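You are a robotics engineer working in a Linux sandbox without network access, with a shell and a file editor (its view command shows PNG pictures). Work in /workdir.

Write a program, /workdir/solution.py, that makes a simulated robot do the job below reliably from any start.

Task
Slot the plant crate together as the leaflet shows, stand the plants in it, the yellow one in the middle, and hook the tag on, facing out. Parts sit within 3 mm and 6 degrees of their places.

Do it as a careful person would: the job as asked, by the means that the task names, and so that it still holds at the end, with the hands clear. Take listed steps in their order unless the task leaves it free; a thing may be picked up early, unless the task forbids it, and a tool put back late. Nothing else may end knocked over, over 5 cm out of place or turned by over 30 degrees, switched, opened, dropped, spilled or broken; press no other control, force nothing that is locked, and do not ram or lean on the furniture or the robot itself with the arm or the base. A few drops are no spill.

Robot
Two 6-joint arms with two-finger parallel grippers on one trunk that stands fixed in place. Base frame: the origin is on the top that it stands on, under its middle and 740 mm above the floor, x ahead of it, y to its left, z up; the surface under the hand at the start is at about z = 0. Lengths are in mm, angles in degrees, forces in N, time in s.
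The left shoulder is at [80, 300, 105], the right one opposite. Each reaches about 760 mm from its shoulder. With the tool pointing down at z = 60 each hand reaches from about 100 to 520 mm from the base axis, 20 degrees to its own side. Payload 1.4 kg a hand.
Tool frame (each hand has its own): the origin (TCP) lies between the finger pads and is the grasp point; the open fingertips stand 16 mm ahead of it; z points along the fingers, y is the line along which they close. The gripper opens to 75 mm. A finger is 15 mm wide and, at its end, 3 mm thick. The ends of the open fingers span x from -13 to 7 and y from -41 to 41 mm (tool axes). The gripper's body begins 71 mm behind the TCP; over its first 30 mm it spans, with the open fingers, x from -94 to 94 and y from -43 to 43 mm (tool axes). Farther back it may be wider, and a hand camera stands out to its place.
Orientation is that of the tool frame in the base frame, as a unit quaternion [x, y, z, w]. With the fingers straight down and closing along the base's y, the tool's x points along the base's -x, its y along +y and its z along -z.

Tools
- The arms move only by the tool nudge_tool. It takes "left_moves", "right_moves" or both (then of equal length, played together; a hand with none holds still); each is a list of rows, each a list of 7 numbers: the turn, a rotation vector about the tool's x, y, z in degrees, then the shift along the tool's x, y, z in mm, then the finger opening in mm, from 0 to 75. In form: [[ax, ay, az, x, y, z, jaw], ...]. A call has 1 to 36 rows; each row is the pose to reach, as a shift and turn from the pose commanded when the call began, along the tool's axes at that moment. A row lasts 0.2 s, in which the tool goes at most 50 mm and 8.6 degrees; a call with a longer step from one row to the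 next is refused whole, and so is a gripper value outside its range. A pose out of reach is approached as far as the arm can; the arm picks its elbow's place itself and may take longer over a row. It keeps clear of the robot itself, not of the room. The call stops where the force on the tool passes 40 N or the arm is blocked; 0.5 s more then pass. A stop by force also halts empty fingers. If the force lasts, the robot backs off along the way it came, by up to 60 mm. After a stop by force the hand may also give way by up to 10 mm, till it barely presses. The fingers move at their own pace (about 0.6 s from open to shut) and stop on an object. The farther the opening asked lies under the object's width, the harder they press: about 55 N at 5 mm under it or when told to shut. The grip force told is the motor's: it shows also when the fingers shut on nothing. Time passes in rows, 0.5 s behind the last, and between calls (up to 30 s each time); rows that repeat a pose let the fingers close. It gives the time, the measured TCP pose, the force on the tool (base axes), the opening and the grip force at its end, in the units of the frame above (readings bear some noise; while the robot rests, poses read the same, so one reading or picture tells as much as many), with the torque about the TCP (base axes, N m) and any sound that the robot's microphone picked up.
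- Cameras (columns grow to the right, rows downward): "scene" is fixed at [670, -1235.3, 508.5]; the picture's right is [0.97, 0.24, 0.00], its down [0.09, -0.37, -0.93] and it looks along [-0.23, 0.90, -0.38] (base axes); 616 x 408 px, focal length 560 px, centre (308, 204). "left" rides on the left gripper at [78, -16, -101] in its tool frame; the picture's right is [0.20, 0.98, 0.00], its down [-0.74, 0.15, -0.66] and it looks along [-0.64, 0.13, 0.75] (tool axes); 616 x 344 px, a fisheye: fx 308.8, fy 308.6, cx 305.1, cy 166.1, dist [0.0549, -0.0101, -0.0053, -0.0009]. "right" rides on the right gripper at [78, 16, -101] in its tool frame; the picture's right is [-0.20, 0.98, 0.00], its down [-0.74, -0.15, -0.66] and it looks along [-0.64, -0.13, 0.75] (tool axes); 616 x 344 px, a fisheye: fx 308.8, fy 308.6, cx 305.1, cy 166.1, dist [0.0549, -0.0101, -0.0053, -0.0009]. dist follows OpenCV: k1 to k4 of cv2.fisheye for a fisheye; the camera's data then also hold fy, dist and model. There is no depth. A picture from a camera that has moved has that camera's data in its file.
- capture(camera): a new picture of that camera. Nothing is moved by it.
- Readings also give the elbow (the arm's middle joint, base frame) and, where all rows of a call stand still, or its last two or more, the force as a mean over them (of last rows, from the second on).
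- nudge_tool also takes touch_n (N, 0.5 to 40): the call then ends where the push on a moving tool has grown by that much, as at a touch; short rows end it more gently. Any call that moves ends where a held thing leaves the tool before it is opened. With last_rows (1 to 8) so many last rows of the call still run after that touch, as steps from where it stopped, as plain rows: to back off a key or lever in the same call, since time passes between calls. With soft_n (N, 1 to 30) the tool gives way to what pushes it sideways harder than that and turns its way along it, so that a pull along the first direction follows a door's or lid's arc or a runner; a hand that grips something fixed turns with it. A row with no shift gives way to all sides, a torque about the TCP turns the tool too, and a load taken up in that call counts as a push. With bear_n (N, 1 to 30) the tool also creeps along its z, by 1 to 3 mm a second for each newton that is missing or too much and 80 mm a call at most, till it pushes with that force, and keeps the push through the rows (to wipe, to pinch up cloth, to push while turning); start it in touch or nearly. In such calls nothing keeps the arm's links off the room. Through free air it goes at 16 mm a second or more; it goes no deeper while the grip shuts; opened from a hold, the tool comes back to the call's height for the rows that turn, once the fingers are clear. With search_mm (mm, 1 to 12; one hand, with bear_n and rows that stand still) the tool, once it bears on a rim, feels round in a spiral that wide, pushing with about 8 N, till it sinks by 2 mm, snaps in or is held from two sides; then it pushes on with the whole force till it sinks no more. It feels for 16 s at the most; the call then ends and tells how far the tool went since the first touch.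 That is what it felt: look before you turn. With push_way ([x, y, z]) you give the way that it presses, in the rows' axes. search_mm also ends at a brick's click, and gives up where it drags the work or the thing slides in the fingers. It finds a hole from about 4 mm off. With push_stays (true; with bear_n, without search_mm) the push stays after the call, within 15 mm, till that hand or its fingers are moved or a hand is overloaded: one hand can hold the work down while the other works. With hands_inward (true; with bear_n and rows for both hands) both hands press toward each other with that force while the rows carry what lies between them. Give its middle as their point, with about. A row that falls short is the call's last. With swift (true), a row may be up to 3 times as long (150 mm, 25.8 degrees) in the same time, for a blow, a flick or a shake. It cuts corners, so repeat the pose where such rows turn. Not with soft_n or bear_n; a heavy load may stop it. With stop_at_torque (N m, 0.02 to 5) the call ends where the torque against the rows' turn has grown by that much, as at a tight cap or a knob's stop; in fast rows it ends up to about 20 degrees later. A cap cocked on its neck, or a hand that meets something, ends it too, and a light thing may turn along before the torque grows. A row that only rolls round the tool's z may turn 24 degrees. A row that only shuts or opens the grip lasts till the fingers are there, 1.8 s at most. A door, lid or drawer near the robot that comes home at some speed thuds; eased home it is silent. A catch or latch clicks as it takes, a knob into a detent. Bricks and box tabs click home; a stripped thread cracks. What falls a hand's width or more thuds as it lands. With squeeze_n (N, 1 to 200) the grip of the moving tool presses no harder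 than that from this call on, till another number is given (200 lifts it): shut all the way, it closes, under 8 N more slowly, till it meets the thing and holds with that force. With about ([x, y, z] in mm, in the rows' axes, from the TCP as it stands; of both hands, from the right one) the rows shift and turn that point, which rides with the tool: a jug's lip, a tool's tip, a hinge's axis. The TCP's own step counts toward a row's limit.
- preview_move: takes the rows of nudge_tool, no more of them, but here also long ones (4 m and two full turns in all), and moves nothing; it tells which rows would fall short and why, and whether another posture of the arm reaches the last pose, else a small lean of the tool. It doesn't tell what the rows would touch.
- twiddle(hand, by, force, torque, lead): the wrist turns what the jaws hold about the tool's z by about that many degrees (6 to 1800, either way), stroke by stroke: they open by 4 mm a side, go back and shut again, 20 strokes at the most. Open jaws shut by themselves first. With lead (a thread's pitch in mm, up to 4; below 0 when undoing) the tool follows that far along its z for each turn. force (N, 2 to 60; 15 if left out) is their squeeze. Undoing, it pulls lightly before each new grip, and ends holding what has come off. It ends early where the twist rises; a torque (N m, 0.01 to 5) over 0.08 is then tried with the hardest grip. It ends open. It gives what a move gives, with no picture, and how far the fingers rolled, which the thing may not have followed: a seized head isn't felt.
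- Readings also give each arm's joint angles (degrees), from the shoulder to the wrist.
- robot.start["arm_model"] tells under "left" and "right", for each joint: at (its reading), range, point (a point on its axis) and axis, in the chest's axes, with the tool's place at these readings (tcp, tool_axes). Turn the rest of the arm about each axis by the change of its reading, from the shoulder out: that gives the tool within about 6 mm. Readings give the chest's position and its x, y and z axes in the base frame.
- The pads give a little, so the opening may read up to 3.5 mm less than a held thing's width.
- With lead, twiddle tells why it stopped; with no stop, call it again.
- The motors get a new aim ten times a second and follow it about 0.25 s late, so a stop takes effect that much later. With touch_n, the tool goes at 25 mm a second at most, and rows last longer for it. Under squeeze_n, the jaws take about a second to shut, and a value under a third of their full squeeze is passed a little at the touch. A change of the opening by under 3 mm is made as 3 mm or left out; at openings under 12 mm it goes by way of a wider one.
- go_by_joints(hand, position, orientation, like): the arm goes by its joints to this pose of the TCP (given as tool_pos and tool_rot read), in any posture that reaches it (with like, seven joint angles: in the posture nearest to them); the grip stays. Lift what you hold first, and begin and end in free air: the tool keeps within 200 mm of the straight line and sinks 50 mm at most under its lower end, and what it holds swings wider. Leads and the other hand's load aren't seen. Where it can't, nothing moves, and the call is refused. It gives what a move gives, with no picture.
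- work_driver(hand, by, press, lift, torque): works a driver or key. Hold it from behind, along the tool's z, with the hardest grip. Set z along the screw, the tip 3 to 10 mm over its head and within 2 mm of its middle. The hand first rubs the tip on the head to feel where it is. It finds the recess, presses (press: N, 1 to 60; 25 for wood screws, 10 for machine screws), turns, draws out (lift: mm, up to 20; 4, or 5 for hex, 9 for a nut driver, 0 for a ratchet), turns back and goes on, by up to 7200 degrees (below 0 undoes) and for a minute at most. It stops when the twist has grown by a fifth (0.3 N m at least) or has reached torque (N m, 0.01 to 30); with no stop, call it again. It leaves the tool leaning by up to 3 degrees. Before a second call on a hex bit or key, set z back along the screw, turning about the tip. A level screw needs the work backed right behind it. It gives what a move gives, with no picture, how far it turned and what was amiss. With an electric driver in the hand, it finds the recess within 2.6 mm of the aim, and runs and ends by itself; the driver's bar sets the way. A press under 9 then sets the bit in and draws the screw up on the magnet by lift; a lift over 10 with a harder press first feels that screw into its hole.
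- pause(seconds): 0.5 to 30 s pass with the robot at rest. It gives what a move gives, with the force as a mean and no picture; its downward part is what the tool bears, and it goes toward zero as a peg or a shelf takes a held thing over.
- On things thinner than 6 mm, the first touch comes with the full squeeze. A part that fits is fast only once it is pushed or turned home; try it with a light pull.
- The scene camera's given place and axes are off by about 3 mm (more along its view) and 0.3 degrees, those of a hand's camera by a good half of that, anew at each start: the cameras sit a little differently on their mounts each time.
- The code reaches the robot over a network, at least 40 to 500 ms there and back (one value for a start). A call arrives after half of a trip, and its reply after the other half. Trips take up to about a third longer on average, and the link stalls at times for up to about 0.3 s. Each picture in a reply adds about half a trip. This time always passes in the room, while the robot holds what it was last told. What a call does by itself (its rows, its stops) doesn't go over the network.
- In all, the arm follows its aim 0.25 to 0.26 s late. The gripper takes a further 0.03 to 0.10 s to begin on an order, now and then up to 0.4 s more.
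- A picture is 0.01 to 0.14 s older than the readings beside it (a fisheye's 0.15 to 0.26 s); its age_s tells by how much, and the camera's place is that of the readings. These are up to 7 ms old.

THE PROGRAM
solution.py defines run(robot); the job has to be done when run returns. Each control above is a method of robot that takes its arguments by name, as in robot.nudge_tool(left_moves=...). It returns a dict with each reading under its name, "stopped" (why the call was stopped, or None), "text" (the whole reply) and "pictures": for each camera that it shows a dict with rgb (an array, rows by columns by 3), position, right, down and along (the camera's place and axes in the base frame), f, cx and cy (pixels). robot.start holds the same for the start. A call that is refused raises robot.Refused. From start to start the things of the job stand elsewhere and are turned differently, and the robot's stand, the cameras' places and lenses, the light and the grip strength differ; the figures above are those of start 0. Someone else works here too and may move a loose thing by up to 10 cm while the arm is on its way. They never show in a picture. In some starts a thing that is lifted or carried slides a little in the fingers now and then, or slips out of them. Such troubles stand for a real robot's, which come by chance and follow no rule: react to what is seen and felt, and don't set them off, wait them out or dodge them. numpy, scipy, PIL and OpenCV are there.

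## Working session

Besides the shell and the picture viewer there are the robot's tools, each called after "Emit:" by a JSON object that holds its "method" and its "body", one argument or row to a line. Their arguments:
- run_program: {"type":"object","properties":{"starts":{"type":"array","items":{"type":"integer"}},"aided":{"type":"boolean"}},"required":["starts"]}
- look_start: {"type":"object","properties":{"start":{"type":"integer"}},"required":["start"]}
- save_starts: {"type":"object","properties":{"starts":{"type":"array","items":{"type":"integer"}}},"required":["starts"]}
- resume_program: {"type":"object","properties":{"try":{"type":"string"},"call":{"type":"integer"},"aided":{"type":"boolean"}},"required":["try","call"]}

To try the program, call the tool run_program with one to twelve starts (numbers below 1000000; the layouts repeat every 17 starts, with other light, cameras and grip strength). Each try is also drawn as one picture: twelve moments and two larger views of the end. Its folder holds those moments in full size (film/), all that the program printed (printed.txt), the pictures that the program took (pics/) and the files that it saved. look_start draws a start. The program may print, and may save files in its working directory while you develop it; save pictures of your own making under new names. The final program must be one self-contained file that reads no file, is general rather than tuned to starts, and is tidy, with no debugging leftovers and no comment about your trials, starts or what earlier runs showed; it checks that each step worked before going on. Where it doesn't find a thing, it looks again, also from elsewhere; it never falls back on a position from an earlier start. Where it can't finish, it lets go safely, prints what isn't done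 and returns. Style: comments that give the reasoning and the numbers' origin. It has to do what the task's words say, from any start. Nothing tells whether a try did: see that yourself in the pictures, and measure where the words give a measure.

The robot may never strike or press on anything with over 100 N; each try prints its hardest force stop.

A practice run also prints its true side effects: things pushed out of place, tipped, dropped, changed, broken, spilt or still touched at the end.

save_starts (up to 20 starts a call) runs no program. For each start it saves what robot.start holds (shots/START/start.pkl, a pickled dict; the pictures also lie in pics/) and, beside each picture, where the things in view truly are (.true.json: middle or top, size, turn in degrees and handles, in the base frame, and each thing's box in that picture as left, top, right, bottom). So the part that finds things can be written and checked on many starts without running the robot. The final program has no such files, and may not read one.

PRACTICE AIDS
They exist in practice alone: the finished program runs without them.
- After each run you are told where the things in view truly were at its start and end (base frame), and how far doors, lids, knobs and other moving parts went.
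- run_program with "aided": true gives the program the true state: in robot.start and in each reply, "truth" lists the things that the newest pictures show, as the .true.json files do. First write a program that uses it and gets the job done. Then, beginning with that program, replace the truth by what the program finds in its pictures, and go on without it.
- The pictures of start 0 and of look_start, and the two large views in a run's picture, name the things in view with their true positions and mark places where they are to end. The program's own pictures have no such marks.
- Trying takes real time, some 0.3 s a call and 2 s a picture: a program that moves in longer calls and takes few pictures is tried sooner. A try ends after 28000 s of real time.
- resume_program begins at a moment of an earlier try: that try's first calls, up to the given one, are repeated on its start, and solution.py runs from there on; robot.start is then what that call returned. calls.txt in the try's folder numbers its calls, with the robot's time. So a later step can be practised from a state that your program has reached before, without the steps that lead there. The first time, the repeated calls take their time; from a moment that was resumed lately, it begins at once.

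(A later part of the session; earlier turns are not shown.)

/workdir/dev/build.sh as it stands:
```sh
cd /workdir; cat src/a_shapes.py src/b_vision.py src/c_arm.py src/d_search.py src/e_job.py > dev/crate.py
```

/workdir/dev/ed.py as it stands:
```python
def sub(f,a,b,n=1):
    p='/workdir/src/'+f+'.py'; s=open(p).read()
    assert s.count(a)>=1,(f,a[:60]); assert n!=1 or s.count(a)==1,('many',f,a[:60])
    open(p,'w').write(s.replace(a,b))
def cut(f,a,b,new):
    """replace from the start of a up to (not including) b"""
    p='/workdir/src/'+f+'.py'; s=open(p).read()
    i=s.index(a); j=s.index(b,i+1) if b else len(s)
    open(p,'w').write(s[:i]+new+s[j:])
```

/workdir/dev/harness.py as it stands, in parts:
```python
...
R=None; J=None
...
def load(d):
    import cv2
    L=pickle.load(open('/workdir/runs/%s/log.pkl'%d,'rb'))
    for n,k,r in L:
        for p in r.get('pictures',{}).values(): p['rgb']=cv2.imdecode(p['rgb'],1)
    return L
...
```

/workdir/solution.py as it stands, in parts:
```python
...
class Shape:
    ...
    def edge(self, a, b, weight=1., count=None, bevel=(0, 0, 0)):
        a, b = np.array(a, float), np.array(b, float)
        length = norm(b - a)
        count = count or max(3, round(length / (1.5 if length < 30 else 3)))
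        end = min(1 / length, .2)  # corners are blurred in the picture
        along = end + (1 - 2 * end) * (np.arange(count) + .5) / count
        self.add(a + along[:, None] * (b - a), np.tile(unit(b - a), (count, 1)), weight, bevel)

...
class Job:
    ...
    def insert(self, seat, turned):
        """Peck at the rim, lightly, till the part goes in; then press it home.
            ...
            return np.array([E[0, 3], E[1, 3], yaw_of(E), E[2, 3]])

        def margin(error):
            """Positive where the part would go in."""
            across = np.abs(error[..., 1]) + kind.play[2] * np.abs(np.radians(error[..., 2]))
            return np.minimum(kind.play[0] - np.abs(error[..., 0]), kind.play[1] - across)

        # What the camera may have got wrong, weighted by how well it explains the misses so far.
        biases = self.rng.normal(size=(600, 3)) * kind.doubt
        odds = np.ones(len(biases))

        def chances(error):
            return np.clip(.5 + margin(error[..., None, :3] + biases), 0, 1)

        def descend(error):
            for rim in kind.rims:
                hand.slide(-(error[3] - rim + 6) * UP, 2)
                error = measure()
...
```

Emit:
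{"method": "run_program", "body": {
  "starts": [20,21,22,23]
}}

```text
start 20: the program ran to its end; ended at 822 s after 434 calls; force stops 0; side effects: none; picture: runs/020_start20/film.png
truly, at the start (base frame, mm): crate floor middle [451.0, -292.0, 10.0], turned -34.0 degrees; grooved corner post middle [96.0, -86.0, 44.0], turned -48.0 degrees; grooved corner post middle [130.0, -125.0, 44.0], turned 42.0 degrees; grooved corner post middle [165.0, -164.0, 44.0], turned 42.0 degrees; grooved corner post middle [200.0, -203.0, 44.0], turned -48.0 degrees; long slat middle [320.0, 8.0, 33.0], turned -48.0 degrees; long slat middle [275.0, -32.0, 33.0], turned -48.0 degrees; end slat middle [176.0, -41.0, 33.0], turned -48.0 degrees; end slat middle [253.0, -128.0, 33.0], turned -48.0 degrees; pink dwarf dianthus middle [596.0, -471.0, 54.0], turned 49.0 degrees; yellow dwarf dianthus middle [700.0, -534.0, 54.0], turned 119.0 degrees; pink dwarf dianthus middle [699.0, -428.0, 54.0], turned -171.0 degrees; chalk tag middle [583.0, -579.0, 34.0], turned -41.0 degrees; crate timber board middle [230.0, -71.0, 10.0], turned -48.0 degrees; plant crate leaflet middle [677.0, -95.0, 133.0], turned -40.0 degrees; crate plant board middle [648.0, -503.0, 24.0], turned -41.0 degrees
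truly, at the end (base frame, mm): crate floor middle [451.0, -292.0, 10.0], turned -34.0 degrees; grooved corner post middle [569.0, -318.0, 44.0], turned 146.0 degrees; grooved corner post middle [519.0, -392.0, 44.0], turned 56.0 degrees; grooved corner post middle [383.0, -193.0, 44.0], turned -124.0 degrees; grooved corner post middle [332.0, -266.0, 44.0], turned -33.0 degrees; long slat middle [426.0, -331.0, 45.0], turned 146.0 degrees; long slat middle [477.0, -253.0, 45.0], turned 146.0 degrees; end slat middle [547.0, -356.0, 45.0], turned -124.0 degrees; end slat middle [355.0, -228.0, 45.0], turned 55.0 degrees; pink dwarf dianthus middle [395.0, -255.0, 54.0], turned 124.0 degrees; yellow dwarf dianthus middle [449.0, -292.0, 54.0], turned -169.0 degrees; pink dwarf dianthus middle [504.0, -329.0, 54.0], turned -149.0 degrees; chalk tag middle [424.0, -330.0, 56.0], turned -34.0 degrees; crate timber board middle [230.0, -72.0, 10.0], turned -48.0 degrees; crate plant board middle [649.0, -502.0, 24.0], turned -41.0 degrees
The crate is built, planted and tagged.

start 21: the program ran to its end; ended at 804 s after 414 calls; force stops 0; side effects: none; picture: runs/020_start21/film.png
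truly, at the start (base frame, mm): crate floor middle [465.0, -197.0, 10.0], turned -43.0 degrees; grooved corner post middle [107.0, -46.0, 44.0], turned -44.0 degrees; grooved corner post middle [145.0, -81.0, 44.0], turned 46.0 degrees; grooved corner post middle [183.0, -117.0, 44.0], turned 46.0 degrees; grooved corner post middle [220.0, -153.0, 44.0], turned -44.0 degrees; long slat middle [323.0, 67.0, 33.0], turned -44.0 degrees; long slat middle [281.0, 23.0, 33.0], turned -44.0 degrees; end slat middle [184.0, 6.0, 33.0], turned -44.0 degrees; end slat middle [268.0, -74.0, 33.0], turned -44.0 degrees; pink dwarf dianthus middle [601.0, -393.0, 54.0], turned 56.0 degrees; yellow dwarf dianthus middle [711.0, -444.0, 54.0], turned 126.0 degrees; pink dwarf dianthus middle [698.0, -339.0, 54.0], turned -164.0 degrees; chalk tag middle [600.0, -501.0, 34.0], turned -34.0 degrees; crate plant board middle [656.0, -419.0, 24.0], turned -34.0 degrees; plant crate leaflet middle [548.0, 84.0, 133.0], turned -49.0 degrees; crate timber board middle [240.0, -20.0, 10.0], turned -44.0 degrees
truly, at the end (base frame, mm): crate floor middle [465.0, -197.0, 10.0], turned -43.0 degrees; grooved corner post middle [577.0, -240.0, 44.0], turned 136.0 degrees; grooved corner post middle [352.0, -154.0, 44.0], turned -42.0 degrees; grooved corner post middle [516.0, -306.0, 44.0], turned 46.0 degrees; grooved corner post middle [414.0, -88.0, 44.0], turned -133.0 degrees; long slat middle [433.0, -231.0, 45.0], turned 137.0 degrees; long slat middle [498.0, -162.0, 45.0], turned 137.0 degrees; end slat middle [548.0, -275.0, 45.0], turned -132.0 degrees; end slat middle [381.0, -119.0, 45.0], turned 47.0 degrees; pink dwarf dianthus middle [416.0, -152.0, 54.0], turned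 118.0 degrees; yellow dwarf dianthus middle [464.0, -198.0, 54.0], turned -172.0 degrees; pink dwarf dianthus middle [513.0, -242.0, 54.0], turned -162.0 degrees; chalk tag middle [433.0, -230.0, 56.0], turned -43.0 degrees; plant crate leaflet middle [548.0, 84.0, 133.0], turned -49.0 degrees; crate timber board middle [241.0, -19.0, 10.0], turned -43.0 degrees; crate plant board middle [656.0, -419.0, 24.0], turned -34.0 degrees
The crate is built, planted and tagged.

start 22: the program ran to its end; ended at 762 s after 431 calls; force stops 1, the hardest at 40 N; side effects: none; picture: runs/020_start22/film.png
truly, at the start (base frame, mm): crate floor middle [409.0, -272.0, 10.0], turned -59.0 degrees; grooved corner post middle [85.0, -69.0, 44.0], turned -45.0 degrees; grooved corner post middle [122.0, -105.0, 44.0], turned 45.0 degrees; grooved corner post middle [159.0, -142.0, 44.0], turned 45.0 degrees; grooved corner post middle [195.0, -179.0, 44.0], turned -45.0 degrees; long slat middle [303.0, 39.0, 33.0], turned -45.0 degrees; long slat middle [260.0, -4.0, 33.0], turned -45.0 degrees; end slat middle [163.0, -19.0, 33.0], turned -45.0 degrees; end slat middle [245.0, -101.0, 33.0], turned -45.0 degrees; pink dwarf dianthus middle [613.0, -445.0, 54.0], turned 32.0 degrees; yellow dwarf dianthus middle [693.0, -537.0, 54.0], turned 102.0 degrees; pink dwarf dianthus middle [725.0, -435.0, 54.0], turned 172.0 degrees; chalk tag middle [568.0, -544.0, 34.0], turned -58.0 degrees; crate timber board middle [218.0, -46.0, 10.0], turned -45.0 degrees; crate plant board middle [653.0, -491.0, 24.0], turned -58.0 degrees; plant crate leaflet middle [655.0, -54.0, 133.0], turned -43.0 degrees
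truly, at the end (base frame, mm): crate floor middle [409.0, -272.0, 10.0], turned -59.0 degrees; grooved corner post middle [313.0, -199.0, 44.0], turned -58.0 degrees; grooved corner post middle [429.0, -391.0, 44.0], turned 31.0 degrees; grooved corner post middle [390.0, -152.0, 44.0], turned -149.0 degrees; grooved corner post middle [506.0, -344.0, 44.0], turned 121.0 degrees; long slat middle [370.0, -297.0, 45.0], turned 121.0 degrees; long slat middle [450.0, -246.0, 45.0], turned 121.0 degrees; end slat middle [351.0, -174.0, 45.0], turned -149.0 degrees; end slat middle [470.0, -369.0, 45.0], turned 32.0 degrees; pink dwarf dianthus middle [376.0, -215.0, 54.0], turned 110.0 degrees; yellow dwarf dianthus middle [411.0, -272.0, 54.0], turned 164.0 degrees; pink dwarf dianthus middle [443.0, -328.0, 54.0], turned -170.0 degrees; chalk tag middle [369.0, -295.0, 56.0], turned -59.0 degrees; crate timber board middle [217.0, -47.0, 10.0], turned -45.0 degrees; crate plant board middle [654.0, -491.0, 24.0], turned -58.0 degrees; plant crate leaflet middle [655.0, -54.0, 133.0], turned -43.0 degrees
Trying again: stopped in row 3 (right hand): the force on the tool passed its limit at 40 N (the readings are from after the stop); the commanded pose is now the measured one
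The crate is built, planted and tagged.

start 23: the program ran to its end; ended at 772 s after 435 calls; force stops 0; side effects: none; picture: runs/020_start23/film.png
truly, at the start (base frame, mm): crate floor middle [422.0, -243.0, 10.0], turned -17.0 degrees; grooved corner post middle [81.0, -81.0, 44.0], turned -42.0 degrees; grooved corner post middle [119.0, -116.0, 44.0], turned 48.0 degrees; grooved corner post middle [158.0, -151.0, 44.0], turned 48.0 degrees; grooved corner post middle [196.0, -186.0, 44.0], turned -42.0 degrees; long slat middle [293.0, 37.0, 33.0], turned -42.0 degrees; long slat middle [253.0, -8.0, 33.0], turned -42.0 degrees; end slat middle [156.0, -28.0, 33.0], turned -42.0 degrees; end slat middle [242.0, -106.0, 33.0], turned -42.0 degrees; pink dwarf dianthus middle [594.0, -504.0, 54.0], turned 71.0 degrees; yellow dwarf dianthus middle [714.0, -525.0, 54.0], turned 141.0 degrees; pink dwarf dianthus middle [674.0, -427.0, 54.0], turned -149.0 degrees; chalk tag middle [621.0, -609.0, 34.0], turned -19.0 degrees; crate timber board middle [212.0, -52.0, 10.0], turned -42.0 degrees; plant crate leaflet middle [643.0, -57.0, 133.0], turned -48.0 degrees
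truly, at the end (base frame, mm): crate floor middle [422.0, -243.0, 10.0], turned -17.0 degrees; grooved corner post middle [542.0, -233.0, 44.0], turned 161.0 degrees; grooved corner post middle [329.0, -167.0, 44.0], turned -106.0 degrees; grooved corner post middle [516.0, -319.0, 44.0], turned 71.0 degrees; grooved corner post middle [302.0, -253.0, 44.0], turned -17.0 degrees; long slat middle [408.0, -288.0, 45.0], turned 163.0 degrees; long slat middle [435.0, -197.0, 45.0], turned 163.0 degrees; end slat middle [532.0, -277.0, 45.0], turned -106.0 degrees; end slat middle [313.0, -209.0, 45.0], turned 72.0 degrees; pink dwarf dianthus middle [360.0, -226.0, 54.0], turned 174.0 degrees; yellow dwarf dianthus middle [421.0, -244.0, 54.0], turned -131.0 degrees; pink dwarf dianthus middle [484.0, -263.0, 54.0], turned -105.0 degrees; chalk tag middle [409.0, -287.0, 56.0], turned -17.0 degrees; crate timber board middle [211.0, -54.0, 10.0], turned -42.0 degrees; crate plant board middle [654.0, -515.0, 24.0], turned -19.0 degrees; plant crate leaflet middle [643.0, -57.0, 133.0], turned -48.0 degrees
The crate is built, planted and tagged.
```

```bash
cd /workdir; python - <<'E'
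import sys; sys.path.insert(0,'dev')
from ed import *
sub('e_job',"""        biases = self.rng.normal(size=(600, 3)) * kind.doubt
""","""        # A fifth of the guesses are far out, for when an outline has caught a wrong edge.
        biases = self.rng.normal(size=(750, 3)) * kind.doubt * np.repeat((1, 3), (600, 150))[:, None]
""")
E
sh dev/build.sh; cp solution.py dev/fallback_020.py; ls runs/020_start22 runs/020_start22/film; ls runs/020_start22/pics | wc -l; grep -n -i "force\|stop" runs/020_start22/calls.txt | head; head -5 runs/020_start22/calls.txt | cut -c1-300
```

```text
runs/020_start22:
calls.txt
film
film.png
pics
printed.txt
solution.py

runs/020_start22/film:
00_0s.png
01_23s.png
02_45s.png
03_116s.png
04_146s.png
05_185s.png
06_231s.png
07_286s.png
08_358s.png
09_500s.png
10_621s.png
11_762s.png
332
1 3.1 s nudge_tool
2 4.1 s nudge_tool
3 4.3 s capture
4 5.9 s nudge_tool
5 6.1 s capture
```

View /workdir/runs/020_start22/film.png

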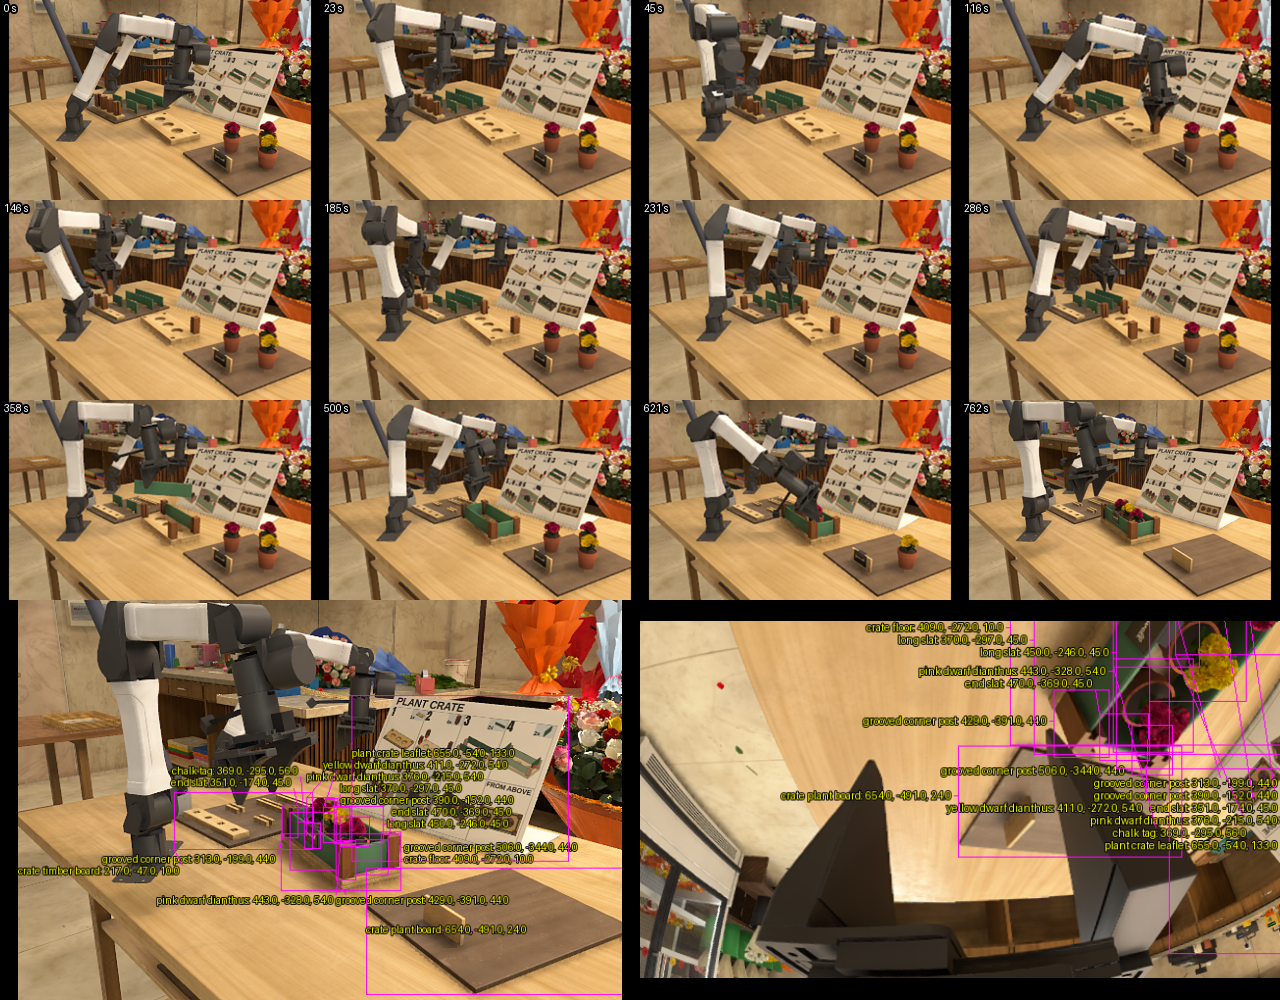

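```bash
cd /workdir; cp dev/wrapper.py solution.py; cat solution.py; cat > dev/check.py <<'E'
"""paste run_program text on stdin: how far each part is from its place"""
import sys,re,numpy as np
txt=sys.stdin.read()
for m in re.finditer(r'truly, at the end \(base frame, mm\): (.*)',txt):
    items=re.findall(r'([a-z ]+?) middle \[([^\]]*)\], turned (-?[\d.]+)',m.group(1))
    it=[(n.strip(),np.array(eval(p)),float(y)) for n,p,y in items]
    f=[i for i in it if i[0]=='crate floor'][0]; a=np.radians(f[2]); R=np.array([[np.cos(a),np.sin(a)],[-np.sin(a),np.cos(a)]])
    print(' | '.join('%s %s %d'%(n.split()[0],np.round(R@(p[:2]-f[1][:2]),1),p[2]) for n,p,y in it if 'crate' not in n))
E
```

```text
import sys; sys.path.insert(0,'/workdir/dev')
from harness import run
```

Emit:
{"method": "run_program", "body": {
  "starts": [22,25,27,28,29,30,31,32]
}}

```text
start 22: the program ran to its end; ended at 823 s after 433 calls; force stops 0; side effects: none; picture: runs/021_start22/film.png
truly, at the start (base frame, mm): crate floor middle [409.0, -272.0, 10.0], turned -59.0 degrees; grooved corner post middle [85.0, -69.0, 44.0], turned -45.0 degrees; grooved corner post middle [122.0, -105.0, 44.0], turned 45.0 degrees; grooved corner post middle [159.0, -142.0, 44.0], turned 45.0 degrees; grooved corner post middle [195.0, -179.0, 44.0], turned -45.0 degrees; long slat middle [303.0, 39.0, 33.0], turned -45.0 degrees; long slat middle [260.0, -4.0, 33.0], turned -45.0 degrees; end slat middle [163.0, -19.0, 33.0], turned -45.0 degrees; end slat middle [245.0, -101.0, 33.0], turned -45.0 degrees; pink dwarf dianthus middle [613.0, -445.0, 54.0], turned 32.0 degrees; yellow dwarf dianthus middle [693.0, -537.0, 54.0], turned 102.0 degrees; pink dwarf dianthus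 middle [725.0, -435.0, 54.0], turned 172.0 degrees; chalk tag middle [568.0, -544.0, 34.0], turned -58.0 degrees; crate timber board middle [218.0, -46.0, 10.0], turned -45.0 degrees; crate plant board middle [653.0, -491.0, 24.0], turned -58.0 degrees; plant crate leaflet middle [655.0, -54.0, 133.0], turned -43.0 degrees
truly, at the end (base frame, mm): crate floor middle [409.0, -272.0, 10.0], turned -59.0 degrees; grooved corner post middle [313.0, -200.0, 44.0], turned -58.0 degrees; grooved corner post middle [429.0, -391.0, 44.0], turned 30.0 degrees; grooved corner post middle [390.0, -153.0, 44.0], turned -147.0 degrees; grooved corner post middle [506.0, -344.0, 44.0], turned 121.0 degrees; long slat middle [369.0, -296.0, 45.0], turned 121.0 degrees; long slat middle [450.0, -246.0, 45.0], turned 121.0 degrees; end slat middle [350.0, -174.0, 45.0], turned -149.0 degrees; end slat middle [469.0, -369.0, 45.0], turned 32.0 degrees; pink dwarf dianthus middle [375.0, -218.0, 54.0], turned 110.0 degrees; yellow dwarf dianthus middle [410.0, -271.0, 54.0], turned 179.0 degrees; pink dwarf dianthus middle [443.0, -328.0, 54.0], turned -155.0 degrees; chalk tag middle [370.0, -296.0, 56.0], turned -59.0 degrees; crate plant board middle [653.0, -491.0, 24.0], turned -58.0 degrees; crate timber board middle [218.0, -46.0, 10.0], turned -45.0 degrees; plant crate leaflet middle [655.0, -54.0, 133.0], turned -43.0 degrees
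The crate is built, planted and tagged.

start 25: the program ran to its end; ended at 749 s after 421 calls; force stops 0; side effects: none; picture: runs/021_start25/film.png
truly, at the start (base frame, mm): crate floor middle [401.0, -331.0, 10.0], turned -51.0 degrees; grooved corner post middle [93.0, -103.0, 44.0], turned -37.0 degrees; grooved corner post middle [134.0, -134.0, 44.0], turned 53.0 degrees; grooved corner post middle [176.0, -166.0, 44.0], turned 53.0 degrees; grooved corner post middle [217.0, -197.0, 44.0], turned -37.0 degrees; long slat middle [293.0, 34.0, 33.0], turned -37.0 degrees; long slat middle [257.0, -14.0, 33.0], turned -37.0 degrees; end slat middle [163.0, -43.0, 33.0], turned -37.0 degrees; end slat middle [255.0, -113.0, 33.0], turned -37.0 degrees; pink dwarf dianthus middle [607.0, -461.0, 54.0], turned 33.0 degrees; yellow dwarf dianthus middle [690.0, -550.0, 54.0], turned 103.0 degrees; pink dwarf dianthus middle [718.0, -448.0, 54.0], turned 173.0 degrees; chalk tag middle [565.0, -561.0, 34.0], turned -57.0 degrees; crate timber board middle [221.0, -62.0, 10.0], turned -37.0 degrees; plant crate leaflet middle [654.0, -73.0, 133.0], turned -44.0 degrees; crate plant board middle [648.0, -506.0, 24.0], turned -57.0 degrees
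truly, at the end (base frame, mm): crate floor middle [401.0, -331.0, 10.0], turned -51.0 degrees; grooved corner post middle [507.0, -389.0, 44.0], turned 128.0 degrees; grooved corner post middle [365.0, -215.0, 44.0], turned -139.0 degrees; grooved corner post middle [438.0, -446.0, 44.0], turned 39.0 degrees; grooved corner post middle [295.0, -273.0, 44.0], turned -50.0 degrees; long slat middle [365.0, -360.0, 45.0], turned 129.0 degrees; long slat middle [438.0, -299.0, 45.0], turned 129.0 degrees; end slat middle [474.0, -419.0, 45.0], turned -140.0 degrees; end slat middle [328.0, -242.0, 45.0], turned 39.0 degrees; pink dwarf dianthus middle [359.0, -282.0, 54.0], turned 103.0 degrees; yellow dwarf dianthus middle [402.0, -332.0, 54.0], turned 173.0 degrees; pink dwarf dianthus middle [442.0, -383.0, 54.0], turned -132.0 degrees; chalk tag middle [365.0, -360.0, 56.0], turned -51.0 degrees; crate timber board middle [222.0, -61.0, 10.0], turned -37.0 degrees; crate plant board middle [648.0, -506.0, 24.0], turned -57.0 degrees
The crate is built, planted and tagged.

start 27: the program ran to its end; ended at 891 s after 442 calls; force stops 0; side effects: none; picture: runs/021_start27/film.png
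truly, at the start (base frame, mm): crate floor middle [416.0, -321.0, 10.0], turned -48.0 degrees; grooved corner post middle [87.0, -78.0, 44.0], turned -51.0 degrees; grooved corner post middle [119.0, -119.0, 44.0], turned 39.0 degrees; grooved corner post middle [152.0, -160.0, 44.0], turned 39.0 degrees; grooved corner post middle [184.0, -200.0, 44.0], turned -51.0 degrees; long slat middle [315.0, 4.0, 33.0], turned -51.0 degrees; long slat middle [268.0, -33.0, 33.0], turned -51.0 degrees; end slat middle [170.0, -38.0, 33.0], turned -51.0 degrees; end slat middle [242.0, -129.0, 33.0], turned -51.0 degrees; pink dwarf dianthus middle [619.0, -459.0, 54.0], turned 44.0 degrees; yellow dwarf dianthus middle [717.0, -531.0, 54.0], turned 114.0 degrees; pink dwarf dianthus middle [726.0, -425.0, 54.0], turned -176.0 degrees; chalk tag middle [596.0, -564.0, 34.0], turned -46.0 degrees; crate timber board middle [221.0, -71.0, 10.0], turned -51.0 degrees; plant crate leaflet middle [616.0, -27.0, 133.0], turned -48.0 degrees; crate plant board middle [668.0, -495.0, 24.0], turned -46.0 degrees
truly, at the end (base frame, mm): crate floor middle [416.0, -321.0, 10.0], turned -48.0 degrees; grooved corner post middle [525.0, -374.0, 44.0], turned 130.0 degrees; grooved corner post middle [458.0, -434.0, 44.0], turned 42.0 degrees; grooved corner post middle [307.0, -269.0, 44.0], turned -47.0 degrees; grooved corner post middle [374.0, -208.0, 44.0], turned -138.0 degrees; long slat middle [381.0, -353.0, 45.0], turned 132.0 degrees; long slat middle [451.0, -288.0, 45.0], turned 132.0 degrees; end slat middle [492.0, -406.0, 45.0], turned -138.0 degrees; end slat middle [338.0, -237.0, 45.0], turned 42.0 degrees; pink dwarf dianthus middle [372.0, -274.0, 54.0],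 turned 102.0 degrees; yellow dwarf dianthus middle [417.0, -322.0, 54.0], turned 170.0 degrees; pink dwarf dianthus middle [460.0, -369.0, 54.0], turned -179.0 degrees; chalk tag middle [381.0, -351.0, 56.0], turned -48.0 degrees; plant crate leaflet middle [616.0, -27.0, 133.0], turned -48.0 degrees; crate timber board middle [221.0, -71.0, 10.0], turned -51.0 degrees; crate plant board middle [669.0, -494.0, 24.0], turned -46.0 degrees
The crate is built, planted and tagged.

start 28: the program ran to its end; ended at 732 s after 432 calls; force stops 0; side effects: none; picture: runs/021_start28/film.png
truly, at the start (base frame, mm): crate floor middle [375.0, -339.0, 10.0], turned -54.0 degrees; grooved corner post middle [100.0, -90.0, 44.0], turned -48.0 degrees; grooved corner post middle [135.0, -129.0, 44.0], turned 42.0 degrees; grooved corner post middle [169.0, -168.0, 44.0], turned 42.0 degrees; grooved corner post middle [204.0, -207.0, 44.0], turned -48.0 degrees; long slat middle [324.0, 5.0, 33.0], turned -48.0 degrees; long slat middle [279.0, -35.0, 33.0], turned -48.0 degrees; end slat middle [180.0, -45.0, 33.0], turned -48.0 degrees; end slat middle [258.0, -132.0, 33.0], turned -48.0 degrees; pink dwarf dianthus middle [622.0, -436.0, 54.0], turned 35.0 degrees; yellow dwarf dianthus middle [707.0, -524.0, 54.0], turned 105.0 degrees; pink dwarf dianthus middle [733.0, -421.0, 54.0], turned 175.0 degrees; chalk tag middle [582.0, -537.0, 34.0], turned -55.0 degrees; plant crate leaflet middle [594.0, -8.0, 133.0], turned -49.0 degrees; crate timber board middle [234.0, -75.0, 10.0], turned -48.0 degrees
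truly, at the end (base frame, mm): crate floor middle [375.0, -339.0, 10.0], turned -54.0 degrees; grooved corner post middle [477.0, -403.0, 44.0], turned 126.0 degrees; grooved corner post middle [345.0, -222.0, 44.0], turned -144.0 degrees; grooved corner post middle [272.0, -274.0, 44.0], turned -54.0 degrees; grooved corner post middle [404.0, -456.0, 44.0], turned 35.0 degrees; long slat middle [336.0, -366.0, 45.0], turned 126.0 degrees; long slat middle [412.0, -310.0, 45.0], turned 126.0 degrees; end slat middle [307.0, -247.0, 45.0], turned -144.0 degrees; end slat middle [442.0, -431.0, 45.0], turned 36.0 degrees; pink dwarf dianthus middle [335.0, -287.0, 54.0], turned 115.0 degrees; yellow dwarf dianthus middle [374.0, -339.0, 54.0], turned 170.0 degrees; pink dwarf dianthus middle [412.0, -391.0, 54.0], turned -178.0 degrees; chalk tag middle [336.0, -365.0, 56.0], turned -54.0 degrees; plant crate leaflet middle [594.0, -8.0, 133.0], turned -49.0 degrees; crate timber board middle [234.0, -75.0, 10.0], turned -48.0 degrees; crate plant board middle [665.0, -479.0, 24.0], turned -55.0 degrees
The crate is built, planted and tagged.

start 29: the program ran to its end; ended at 893 s after 399 calls; force stops 0; side effects: none; picture: runs/021_start29/film.png
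truly, at the start (base frame, mm): crate floor middle [384.0, -322.0, 10.0], turned -62.0 degrees; grooved corner post middle [81.0, -77.0, 44.0], turned -51.0 degrees; grooved corner post middle [114.0, -118.0, 44.0], turned 39.0 degrees; grooved corner post middle [146.0, -158.0, 44.0], turned 39.0 degrees; grooved corner post middle [179.0, -199.0, 44.0], turned -51.0 degrees; long slat middle [310.0, 6.0, 33.0], turned -51.0 degrees; long slat middle [263.0, -32.0, 33.0], turned -51.0 degrees; end slat middle [164.0, -36.0, 33.0], turned -51.0 degrees; end slat middle [237.0, -127.0, 33.0], turned -51.0 degrees; pink dwarf dianthus middle [608.0, -453.0, 54.0], turned 52.0 degrees; yellow dwarf dianthus middle [714.0, -511.0, 54.0], turned 122.0 degrees; pink dwarf dianthus middle [709.0, -405.0, 54.0], turned -168.0 degrees; chalk tag middle [599.0, -560.0, 34.0], turned -38.0 degrees; crate timber board middle [216.0, -69.0, 10.0], turned -51.0 degrees; plant crate leaflet middle [584.0, -16.0, 133.0], turned -44.0 degrees; crate plant board middle [661.0, -482.0, 24.0], turned -38.0 degrees
truly, at the end (base frame, mm): crate floor middle [384.0, -322.0, 10.0], turned -62.0 degrees; grooved corner post middle [477.0, -398.0, 44.0], turned 118.0 degrees; grooved corner post middle [370.0, -201.0, 44.0], turned -152.0 degrees; grooved corner post middle [291.0, -245.0, 44.0], turned -62.0 degrees; grooved corner post middle [398.0, -441.0, 44.0], turned 29.0 degrees; long slat middle [342.0, -344.0, 45.0], turned 119.0 degrees; long slat middle [426.0, -298.0, 45.0], turned 118.0 degrees; end slat middle [438.0, -422.0, 45.0], turned -152.0 degrees; end slat middle [328.0, -221.0, 45.0], turned 29.0 degrees; pink dwarf dianthus middle [352.0, -265.0, 54.0],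 turned 107.0 degrees; yellow dwarf dianthus middle [384.0, -321.0, 54.0], turned 168.0 degrees; pink dwarf dianthus middle [414.0, -379.0, 54.0], turned -170.0 degrees; chalk tag middle [342.0, -343.0, 56.0], turned -61.0 degrees; plant crate leaflet middle [584.0, -16.0, 133.0], turned -44.0 degrees; crate timber board middle [216.0, -69.0, 10.0], turned -51.0 degrees; crate plant board middle [661.0, -481.0, 24.0], turned -38.0 degrees
The crate is built, planted and tagged.

start 30: the program ran to its end; ended at 816 s after 414 calls; force stops 0; side effects: none; picture: runs/021_start30/film.png
truly, at the start (base frame, mm): crate floor middle [407.0, -230.0, 10.0], turned -45.0 degrees; grooved corner post middle [119.0, -37.0, 44.0], turned -45.0 degrees; grooved corner post middle [155.0, -74.0, 44.0], turned 45.0 degrees; grooved corner post middle [192.0, -111.0, 44.0], turned 45.0 degrees; grooved corner post middle [229.0, -147.0, 44.0], turned -45.0 degrees; long slat middle [336.0, 70.0, 33.0], turned -45.0 degrees; long slat middle [294.0, 28.0, 33.0], turned -45.0 degrees; end slat middle [196.0, 12.0, 33.0], turned -45.0 degrees; end slat middle [278.0, -70.0, 33.0], turned -45.0 degrees; pink dwarf dianthus middle [600.0, -382.0, 54.0], turned 30.0 degrees; yellow dwarf dianthus middle [677.0, -476.0, 54.0], turned 100.0 degrees; pink dwarf dianthus middle [711.0, -375.0, 54.0], turned 170.0 degrees; chalk tag middle [552.0, -479.0, 34.0], turned -60.0 degrees; plant crate leaflet middle [558.0, 86.0, 133.0], turned -38.0 degrees; crate plant board middle [638.0, -429.0, 24.0], turned -60.0 degrees; crate timber board middle [252.0, -14.0, 10.0], turned -45.0 degrees
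truly, at the end (base frame, mm): crate floor middle [407.0, -230.0, 10.0], turned -45.0 degrees; grooved corner post middle [518.0, -277.0, 44.0], turned 134.0 degrees; grooved corner post middle [296.0, -183.0, 44.0], turned -45.0 degrees; grooved corner post middle [359.0, -119.0, 44.0], turned -134.0 degrees; grooved corner post middle [454.0, -341.0, 44.0], turned 46.0 degrees; long slat middle [373.0, -263.0, 45.0], turned 135.0 degrees; long slat middle [440.0, -195.0, 45.0], turned 135.0 degrees; end slat middle [325.0, -150.0, 45.0], turned -135.0 degrees; end slat middle [488.0, -310.0, 45.0], turned 46.0 degrees; pink dwarf dianthus middle [360.0, -184.0, 54.0], turned 107.0 degrees; yellow dwarf dianthus middle [405.0, -230.0, 54.0], turned -169.0 degrees; pink dwarf dianthus middle [454.0, -275.0, 54.0], turned -174.0 degrees; chalk tag middle [373.0, -263.0, 56.0], turned -44.0 degrees; plant crate leaflet middle [558.0, 86.0, 133.0], turned -38.0 degrees; crate timber board middle [251.0, -15.0, 10.0], turned -45.0 degrees; crate plant board middle [638.0, -429.0, 24.0], turned -60.0 degrees
The crate is built, planted and tagged.

start 31: the program ran to its end; ended at 864 s after 419 calls; force stops 0; side effects: none; picture: runs/021_start31/film.png
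truly, at the start (base frame, mm): crate floor middle [438.0, -296.0, 10.0], turned -62.0 degrees; grooved corner post middle [95.0, -104.0, 44.0], turned -45.0 degrees; grooved corner post middle [131.0, -141.0, 44.0], turned 45.0 degrees; grooved corner post middle [167.0, -178.0, 44.0], turned 45.0 degrees; grooved corner post middle [204.0, -215.0, 44.0], turned -45.0 degrees; long slat middle [313.0, 2.0, 33.0], turned -45.0 degrees; long slat middle [270.0, -40.0, 33.0], turned -45.0 degrees; end slat middle [173.0, -55.0, 33.0], turned -45.0 degrees; end slat middle [254.0, -138.0, 33.0], turned -45.0 degrees; pink dwarf dianthus middle [604.0, -481.0, 54.0], turned 42.0 degrees; yellow dwarf dianthus middle [700.0, -557.0, 54.0], turned 112.0 degrees; pink dwarf dianthus middle [712.0, -451.0, 54.0], turned -178.0 degrees; chalk tag middle [578.0, -586.0, 34.0], turned -48.0 degrees; crate timber board middle [228.0, -82.0, 10.0], turned -45.0 degrees; plant crate leaflet middle [651.0, -47.0, 133.0], turned -43.0 degrees; crate plant board middle [652.0, -519.0, 24.0], turned -48.0 degrees
truly, at the end (base frame, mm): crate floor middle [438.0, -296.0, 10.0], turned -62.0 degrees; grooved corner post middle [530.0, -373.0, 44.0], turned 118.0 degrees; grooved corner post middle [424.0, -176.0, 44.0], turned -152.0 degrees; grooved corner post middle [345.0, -218.0, 44.0], turned -62.0 degrees; grooved corner post middle [450.0, -415.0, 44.0], turned 28.0 degrees; long slat middle [396.0, -317.0, 45.0], turned 118.0 degrees; long slat middle [480.0, -272.0, 45.0], turned 118.0 degrees; end slat middle [384.0, -195.0, 45.0], turned -152.0 degrees; end slat middle [491.0, -397.0, 45.0], turned 28.0 degrees; pink dwarf dianthus middle [406.0, -239.0, 54.0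], turned 101.0 degrees; yellow dwarf dianthus middle [437.0, -296.0, 54.0], turned 172.0 degrees; pink dwarf dianthus middle [469.0, -353.0, 54.0], turned -179.0 degrees; chalk tag middle [396.0, -317.0, 56.0], turned -62.0 degrees; crate timber board middle [227.0, -84.0, 10.0], turned -46.0 degrees; crate plant board middle [652.0, -519.0, 24.0], turned -48.0 degrees; plant crate leaflet middle [651.0, -47.0, 133.0], turned -43.0 degrees
The crate is built, planted and tagged.

start 32: the program ran to its end; ended at 794 s after 422 calls; force stops 0; side effects: none; picture: runs/021_start32/film.png
truly, at the start (base frame, mm): crate floor middle [418.0, -333.0, 10.0], turned -47.0 degrees; grooved corner post middle [98.0, -63.0, 44.0], turned -54.0 degrees; grooved corner post middle [128.0, -105.0, 44.0], turned 36.0 degrees; grooved corner post middle [159.0, -147.0, 44.0], turned 36.0 degrees; grooved corner post middle [189.0, -189.0, 44.0], turned -54.0 degrees; long slat middle [330.0, 9.0, 33.0], turned -54.0 degrees; long slat middle [281.0, -26.0, 33.0], turned -54.0 degrees; end slat middle [182.0, -26.0, 33.0], turned -54.0 degrees; end slat middle [250.0, -120.0, 33.0], turned -54.0 degrees; pink dwarf dianthus middle [635.0, -435.0, 54.0], turned 37.0 degrees; yellow dwarf dianthus middle [723.0, -519.0, 54.0], turned 107.0 degrees; pink dwarf dianthus middle [745.0, -415.0, 54.0], turned 177.0 degrees; chalk tag middle [599.0, -537.0, 34.0], turned -53.0 degrees; crate timber board middle [233.0, -61.0, 10.0], turned -54.0 degrees; plant crate leaflet middle [663.0, -58.0, 133.0], turned -43.0 degrees
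truly, at the end (base frame, mm): crate floor middle [418.0, -333.0, 10.0], turned -47.0 degrees; grooved corner post middle [309.0, -282.0, 44.0], turned -47.0 degrees; grooved corner post middle [462.0, -445.0, 44.0], turned 43.0 degrees; grooved corner post middle [374.0, -220.0, 44.0], turned -137.0 degrees; grooved corner post middle [528.0, -383.0, 44.0], turned 133.0 degrees; long slat middle [384.0, -365.0, 45.0], turned 133.0 degrees; long slat middle [452.0, -300.0, 45.0], turned 134.0 degrees; end slat middle [339.0, -250.0, 45.0], turned -138.0 degrees; end slat middle [497.0, -416.0, 45.0], turned -136.0 degrees; pink dwarf dianthus middle [372.0, -286.0, 54.0], turned 139.0 degrees; yellow dwarf dianthus middle [418.0, -332.0, 54.0], turned 165.0 degrees; pink dwarf dianthus middle [463.0, -381.0, 54.0], turned 160.0 degrees; chalk tag middle [384.0, -364.0, 56.0], turned -47.0 degrees; crate timber board middle [232.0, -62.0, 10.0], turned -54.0 degrees; crate plant board middle [679.0, -477.0, 24.0], turned -53.0 degrees; plant crate leaflet middle [663.0, -58.0, 133.0], turned -43.0 degrees
The crate is built, planted and tagged.
```

```bash
cd /workdir; awk '{printf "%s%s(%.1f) ", ($4=="capture"?"C":($4=="pause"?"P":"n")),$1,$2-t; t=$2} END{print ""}' runs/020_start22/calls.txt | fold -w 220; ls runs/020_start22/pics | head -8; cat runs/020_start22/pics/003*json | head -40
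```

```text
n1(3.1) n2(1.0) C3(0.2) n4(1.6) C5(0.2) n6(1.6) C7(0.2) n8(1.6) C9(0.2) n10(1.6) C11(0.2) n12(1.6) C13(0.2) n14(1.6) C15(0.2) n16(1.6) C17(0.2) n18(1.5) C19(0.2) n20(1.6) n21(1.1) C22(0.2) n23(1.6) C24(0.2) n25(1.6) C26(
0.2) n27(1.6) C28(0.2) n29(1.7) C30(0.2) P31(1.8) C32(0.2) n33(1.6) C34(0.1) n35(1.6) C36(0.2) P37(1.8) C38(0.2) P39(1.8) C40(0.2) P41(1.8) C42(0.2) P43(1.8) n44(1.5) C45(0.2) n46(1.6) C47(0.2) n48(36.2) C49(0.2) n50(1.5
) n51(4.5) C52(0.2) n53(1.7) n54(1.5) n55(1.3) n56(1.7) C57(0.2) n58(2.1) n59(4.5) C60(0.3) n61(3.0) C62(0.2) n63(4.4) C64(0.2) n65(4.1) C66(0.2) n67(2.4) C68(0.2) n69(1.6) C70(0.2) n71(1.4) n72(1.5) n73(2.1) C74(0.2) n7
5(7.0) C76(0.2) n77(2.2) n78(4.5) C79(0.2) n80(1.7) n81(1.8) n82(1.3) n83(1.7) C84(0.2) n85(2.1) n86(4.6) C87(0.1) P88(1.8) C89(0.2) n90(4.1) C91(0.2) n92(4.5) C93(0.2) n94(4.0) C95(0.2) n96(2.2) C97(0.2) n98(1.5) C99(0.
3) n100(1.4) n101(1.5) n102(2.1) C103(0.2) n104(6.8) C105(0.2) n106(2.4) n107(4.5) C108(0.2) n109(1.6) n110(1.5) n111(1.3) n112(1.7) C113(0.2) n114(1.8) n115(4.5) C116(0.1) n117(5.5) C118(0.2) P119(1.8) C120(0.2) n121(4.
6) C122(0.2) n123(4.2) C124(0.2) n125(2.5) C126(0.2) n127(1.7) C128(0.2) n129(1.5) n130(1.5) n131(2.1) C132(0.2) n133(1.8) n134(4.5) C135(0.2) n136(1.5) n137(4.5) C138(0.2) n139(1.7) n140(1.5) n141(1.3) n142(1.7) C143(0.
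2) n144(1.9) n145(2.9) C146(0.2) n147(3.0) C148(0.2) n149(4.6) C150(0.2) n151(4.1) C152(0.2) n153(4.1) C154(0.2) n155(2.4) C156(0.2) n157(1.7) C158(0.2) n159(1.6) n160(1.4) n161(2.2) C162(0.2) n163(1.9) n164(5.0) C165(0.
2) n166(1.6) n167(4.1) C168(0.2) n169(1.5) n170(1.5) n171(1.3) n172(1.5) C173(0.2) n174(2.1) n175(4.5) C176(0.2) n177(3.2) C178(0.2) P179(1.8) C180(0.2) n181(4.0) C182(0.2) n183(3.9) C184(0.2) n185(2.2) C186(0.2) n187(3.
2) C188(0.2) n189(1.7) n190(1.5) n191(1.9) C192(0.2) n193(1.5) n194(7.2) C195(0.2) n196(1.6) n197(4.2) C198(0.1) n199(1.6) n200(1.7) n201(1.3) n202(1.5) C203(0.2) n204(2.0) n205(4.5) C206(0.2) n207(4.8) C208(0.2) n209(4.
1) C210(0.2) n211(4.1) C212(0.2) P213(1.8) C214(0.2) n215(2.2) C216(0.2) n217(3.4) C218(0.2) n219(2.3) n220(1.5) n221(1.9) C222(0.2) n223(1.8) n224(3.2) C225(0.2) n226(1.3) n227(4.3) C228(0.2) n229(1.8) n230(1.4) n231(1.
4) n232(1.6) C233(0.2) n234(2.0) n235(2.5) C236(0.2) n237(4.0) C238(0.2) P239(1.8) C240(0.2) n241(4.1) C242(0.2) n243(5.2) C244(0.2) n245(4.0) C246(0.2) n247(2.2) C248(0.2) n249(3.3) C250(0.2) n251(2.2) n252(1.5) n253(1.
9) C254(0.2) n255(1.8) n256(4.3) C257(0.2) n258(1.3) n259(4.3) C260(0.2) n261(1.6) n262(1.5) n263(1.3) n264(1.7) C265(0.2) n266(2.0) n267(4.4) C268(0.2) n269(3.4) C270(0.2) n271(6.1) C272(0.2) n273(5.7) C274(0.2) n275(4.
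3) C276(0.2) n277(3.8) C278(0.3) n279(5.6) C280(0.2) n281(1.9) n282(1.3) n283(1.9) C284(0.2) n285(1.6) n286(3.1) C287(0.2) n288(5.0) n289(1.1) C290(0.2) n291(1.9) n292(1.1) n293(1.4) n294(1.3) C295(0.2) P296(1.8) C297(0.
2) n298(6.2) n299(1.2) C300(0.1) n301(1.3) n302(5.1) C303(0.2) n304(1.6) n305(3.1) n306(1.3) n307(1.7) C308(0.1) n309(2.1) n310(3.1) C311(0.2) n312(3.3) C313(0.3) n314(4.2) C315(0.2) n316(5.9) C317(0.2) n318(2.3) C319(0.
2) n320(1.8) C321(0.1) n322(2.2) n323(1.5) n324(2.6) C325(0.2) n326(4.1) C327(0.2) P328(1.8) C329(0.2) n330(4.0) n331(1.1) C332(0.2) n333(1.8) n334(5.3) C335(0.2) n336(1.7) n337(3.1) n338(1.3) n339(1.7) C340(0.2) n341(2.
5) n342(3.7) C343(0.2) n344(5.9) C345(0.2) n346(4.1) C347(0.2) n348(5.6) C349(0.2) n350(2.4) C351(0.2) n352(1.6) C353(0.2) n354(1.4) n355(1.5) n356(2.7) C357(0.2) n358(2.9) n359(3.3) C360(0.2) P361(1.8) C362(0.2) n363(3.
1) n364(1.1) C365(0.2) n366(1.7) n367(5.3) C368(0.2) n369(1.6) n370(2.9) n371(1.3) n372(1.7) C373(0.2) P374(1.8) C375(0.2) n376(2.0) n377(3.9) C378(0.2) n379(5.8) C380(0.2) n381(4.2) C382(0.1) n383(5.7) C384(0.2) n385(2.
4) C386(0.2) n387(1.7) C388(0.2) n389(1.6) n390(1.5) n391(2.7) C392(0.2) n393(1.5) n394(2.9) C395(0.1) P396(1.8) C397(0.2) n398(2.6) n399(1.4) C400(0.2) n401(1.3) n402(4.3) C403(0.2) n404(1.6) n405(2.7) n406(1.3) n407(2.
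1) C408(0.2) n409(1.6) n410(3.1) C411(0.2) n412(4.2) C413(0.2) n414(4.1) C415(0.2) n416(4.1) C417(0.2) n418(2.3) C419(0.2) n420(3.3) C421(0.2) n422(1.7) C423(0.2) n424(2.3) n425(1.5) n426(1.9) C427(0.2) n428(1.8) n429(4.
1) C430(0.2) n431(6.0) 
000_left.json
000_left.png
000_right.json
000_right.png
000_scene.json
000_scene.png
003_right.json
003_right.png
{"position": [148.8, -425.0, 261.0], "right": [0.9449, 0.324, 0.0455], "down": [0.1573, -0.5717, 0.8052], "along": [0.2869, -0.7537, -0.5912], "f": 308.8, "cx": 305.1, "cy": 166.1, "fy": 308.6, "dist": [0.0549, -0.0101, -0.0053, -0.0009], "model": "fisheye", "age_s": 0.241}
```

```bash
cd /workdir; cat dev/slips.py; python dev/slips.py runs/021_* 2>&1 | tail -40
```

```text
import sys,re,numpy as np
for d in sys.argv[1:]:
    prev=None; out=[]
    for l in open(d+'/detail.txt'):
        m=re.match(r'\[(\d+)\] TAKE (\w+)',l)
        if m: prev=None; kind=m[2]; first=None
        m=re.match(r'\[(\d+)\]\s+held n(\d+) ([\d.]+) d\d+ \[([^\]]*)\]',l)
        if m and 'FAIL' not in l:
            v=np.array(m[4].split(),float)
            if prev is None:
                if abs(v).max()>3: out.append('%s %s first %s'%(m[1],kind,v[[0,2,4]]))
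            elif abs(v-prev).max()>1.5: out.append('%s %s %s'%(m[1],kind,np.round(v-prev,1)[[0,2,4]]))
            prev=v
        elif m and int(m[2])>25: out.append('%s %s FAIL n%s %s'%(m[1],kind,m[2],m[3]))
    print(d,'; '.join(out))
runs/021_start22 288 plant first [0.1 4.7 1. ]; 322 plant first [-4.5  0.8 -0.2]; 382 plant [-0.5  1.1  2.1]
runs/021_start25 312 plant first [-4.  -0.5  0. ]
runs/021_start27 168 long first [-3.1 -0.2 -0.1]; 308 plant [-0.1 -1.7 -2.1]
runs/021_start28 293 plant first [-1.6  3.1  0.9]; 326 plant [-0.3  1.2  2.9]
runs/021_start29 189 long first [-0.9  3.9 -0.4]; 192 long [ 0.  -0.1  2.7]; 222 end [ 0.9  3.3 -1.7]; 285 plant [ 3.   6.8 -1.1]
runs/021_start30 51 post [ 1.3  2.9 -3.6]; 270 end [ 1.4  4.4 -1.9]; 297 plant first [-3.8  1.6  1.2]; 327 plant first [-3.2  1.7 -0.8]; 332 plant [-1.2  2.4  2.9]; 365 plant [-1.1  2.7  2.8]
runs/021_start31 332 plant first [-3.3 -1.3 -0.5]
runs/021_start32 
```

```bash
cd /workdir; python - <<'E'
import cv2,numpy as np,json
ids=[284,287,290,295,297,300,303,308,311]
ims=[]
for i in ids:
    im=cv2.imread('runs/020_start22/pics/%03d_right.png'%i); j=json.load(open('runs/020_start22/pics/%03d_right.json'%i))
    print(i,j['position'],j['along'])
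    cv2.putText(im,str(i),(5,20),0,.7,(0,255,255),2); ims.append(im)
cv2.imwrite('v/p.png',np.vstack([np.hstack(ims[k:k+3]) for k in (0,3,6)]))
E
```

```text
[ WARN:0@0.016] global loadsave.cpp:275 findDecoder imread_('runs/020_start22/pics/284_right.png'): can't open/read file: check file path/integrity
Traceback (most recent call last):
  File "<stdin>", line 5, in <module>
FileNotFoundError: [Errno 2] No such file or directory: 'runs/020_start22/pics/284_right.json'
```

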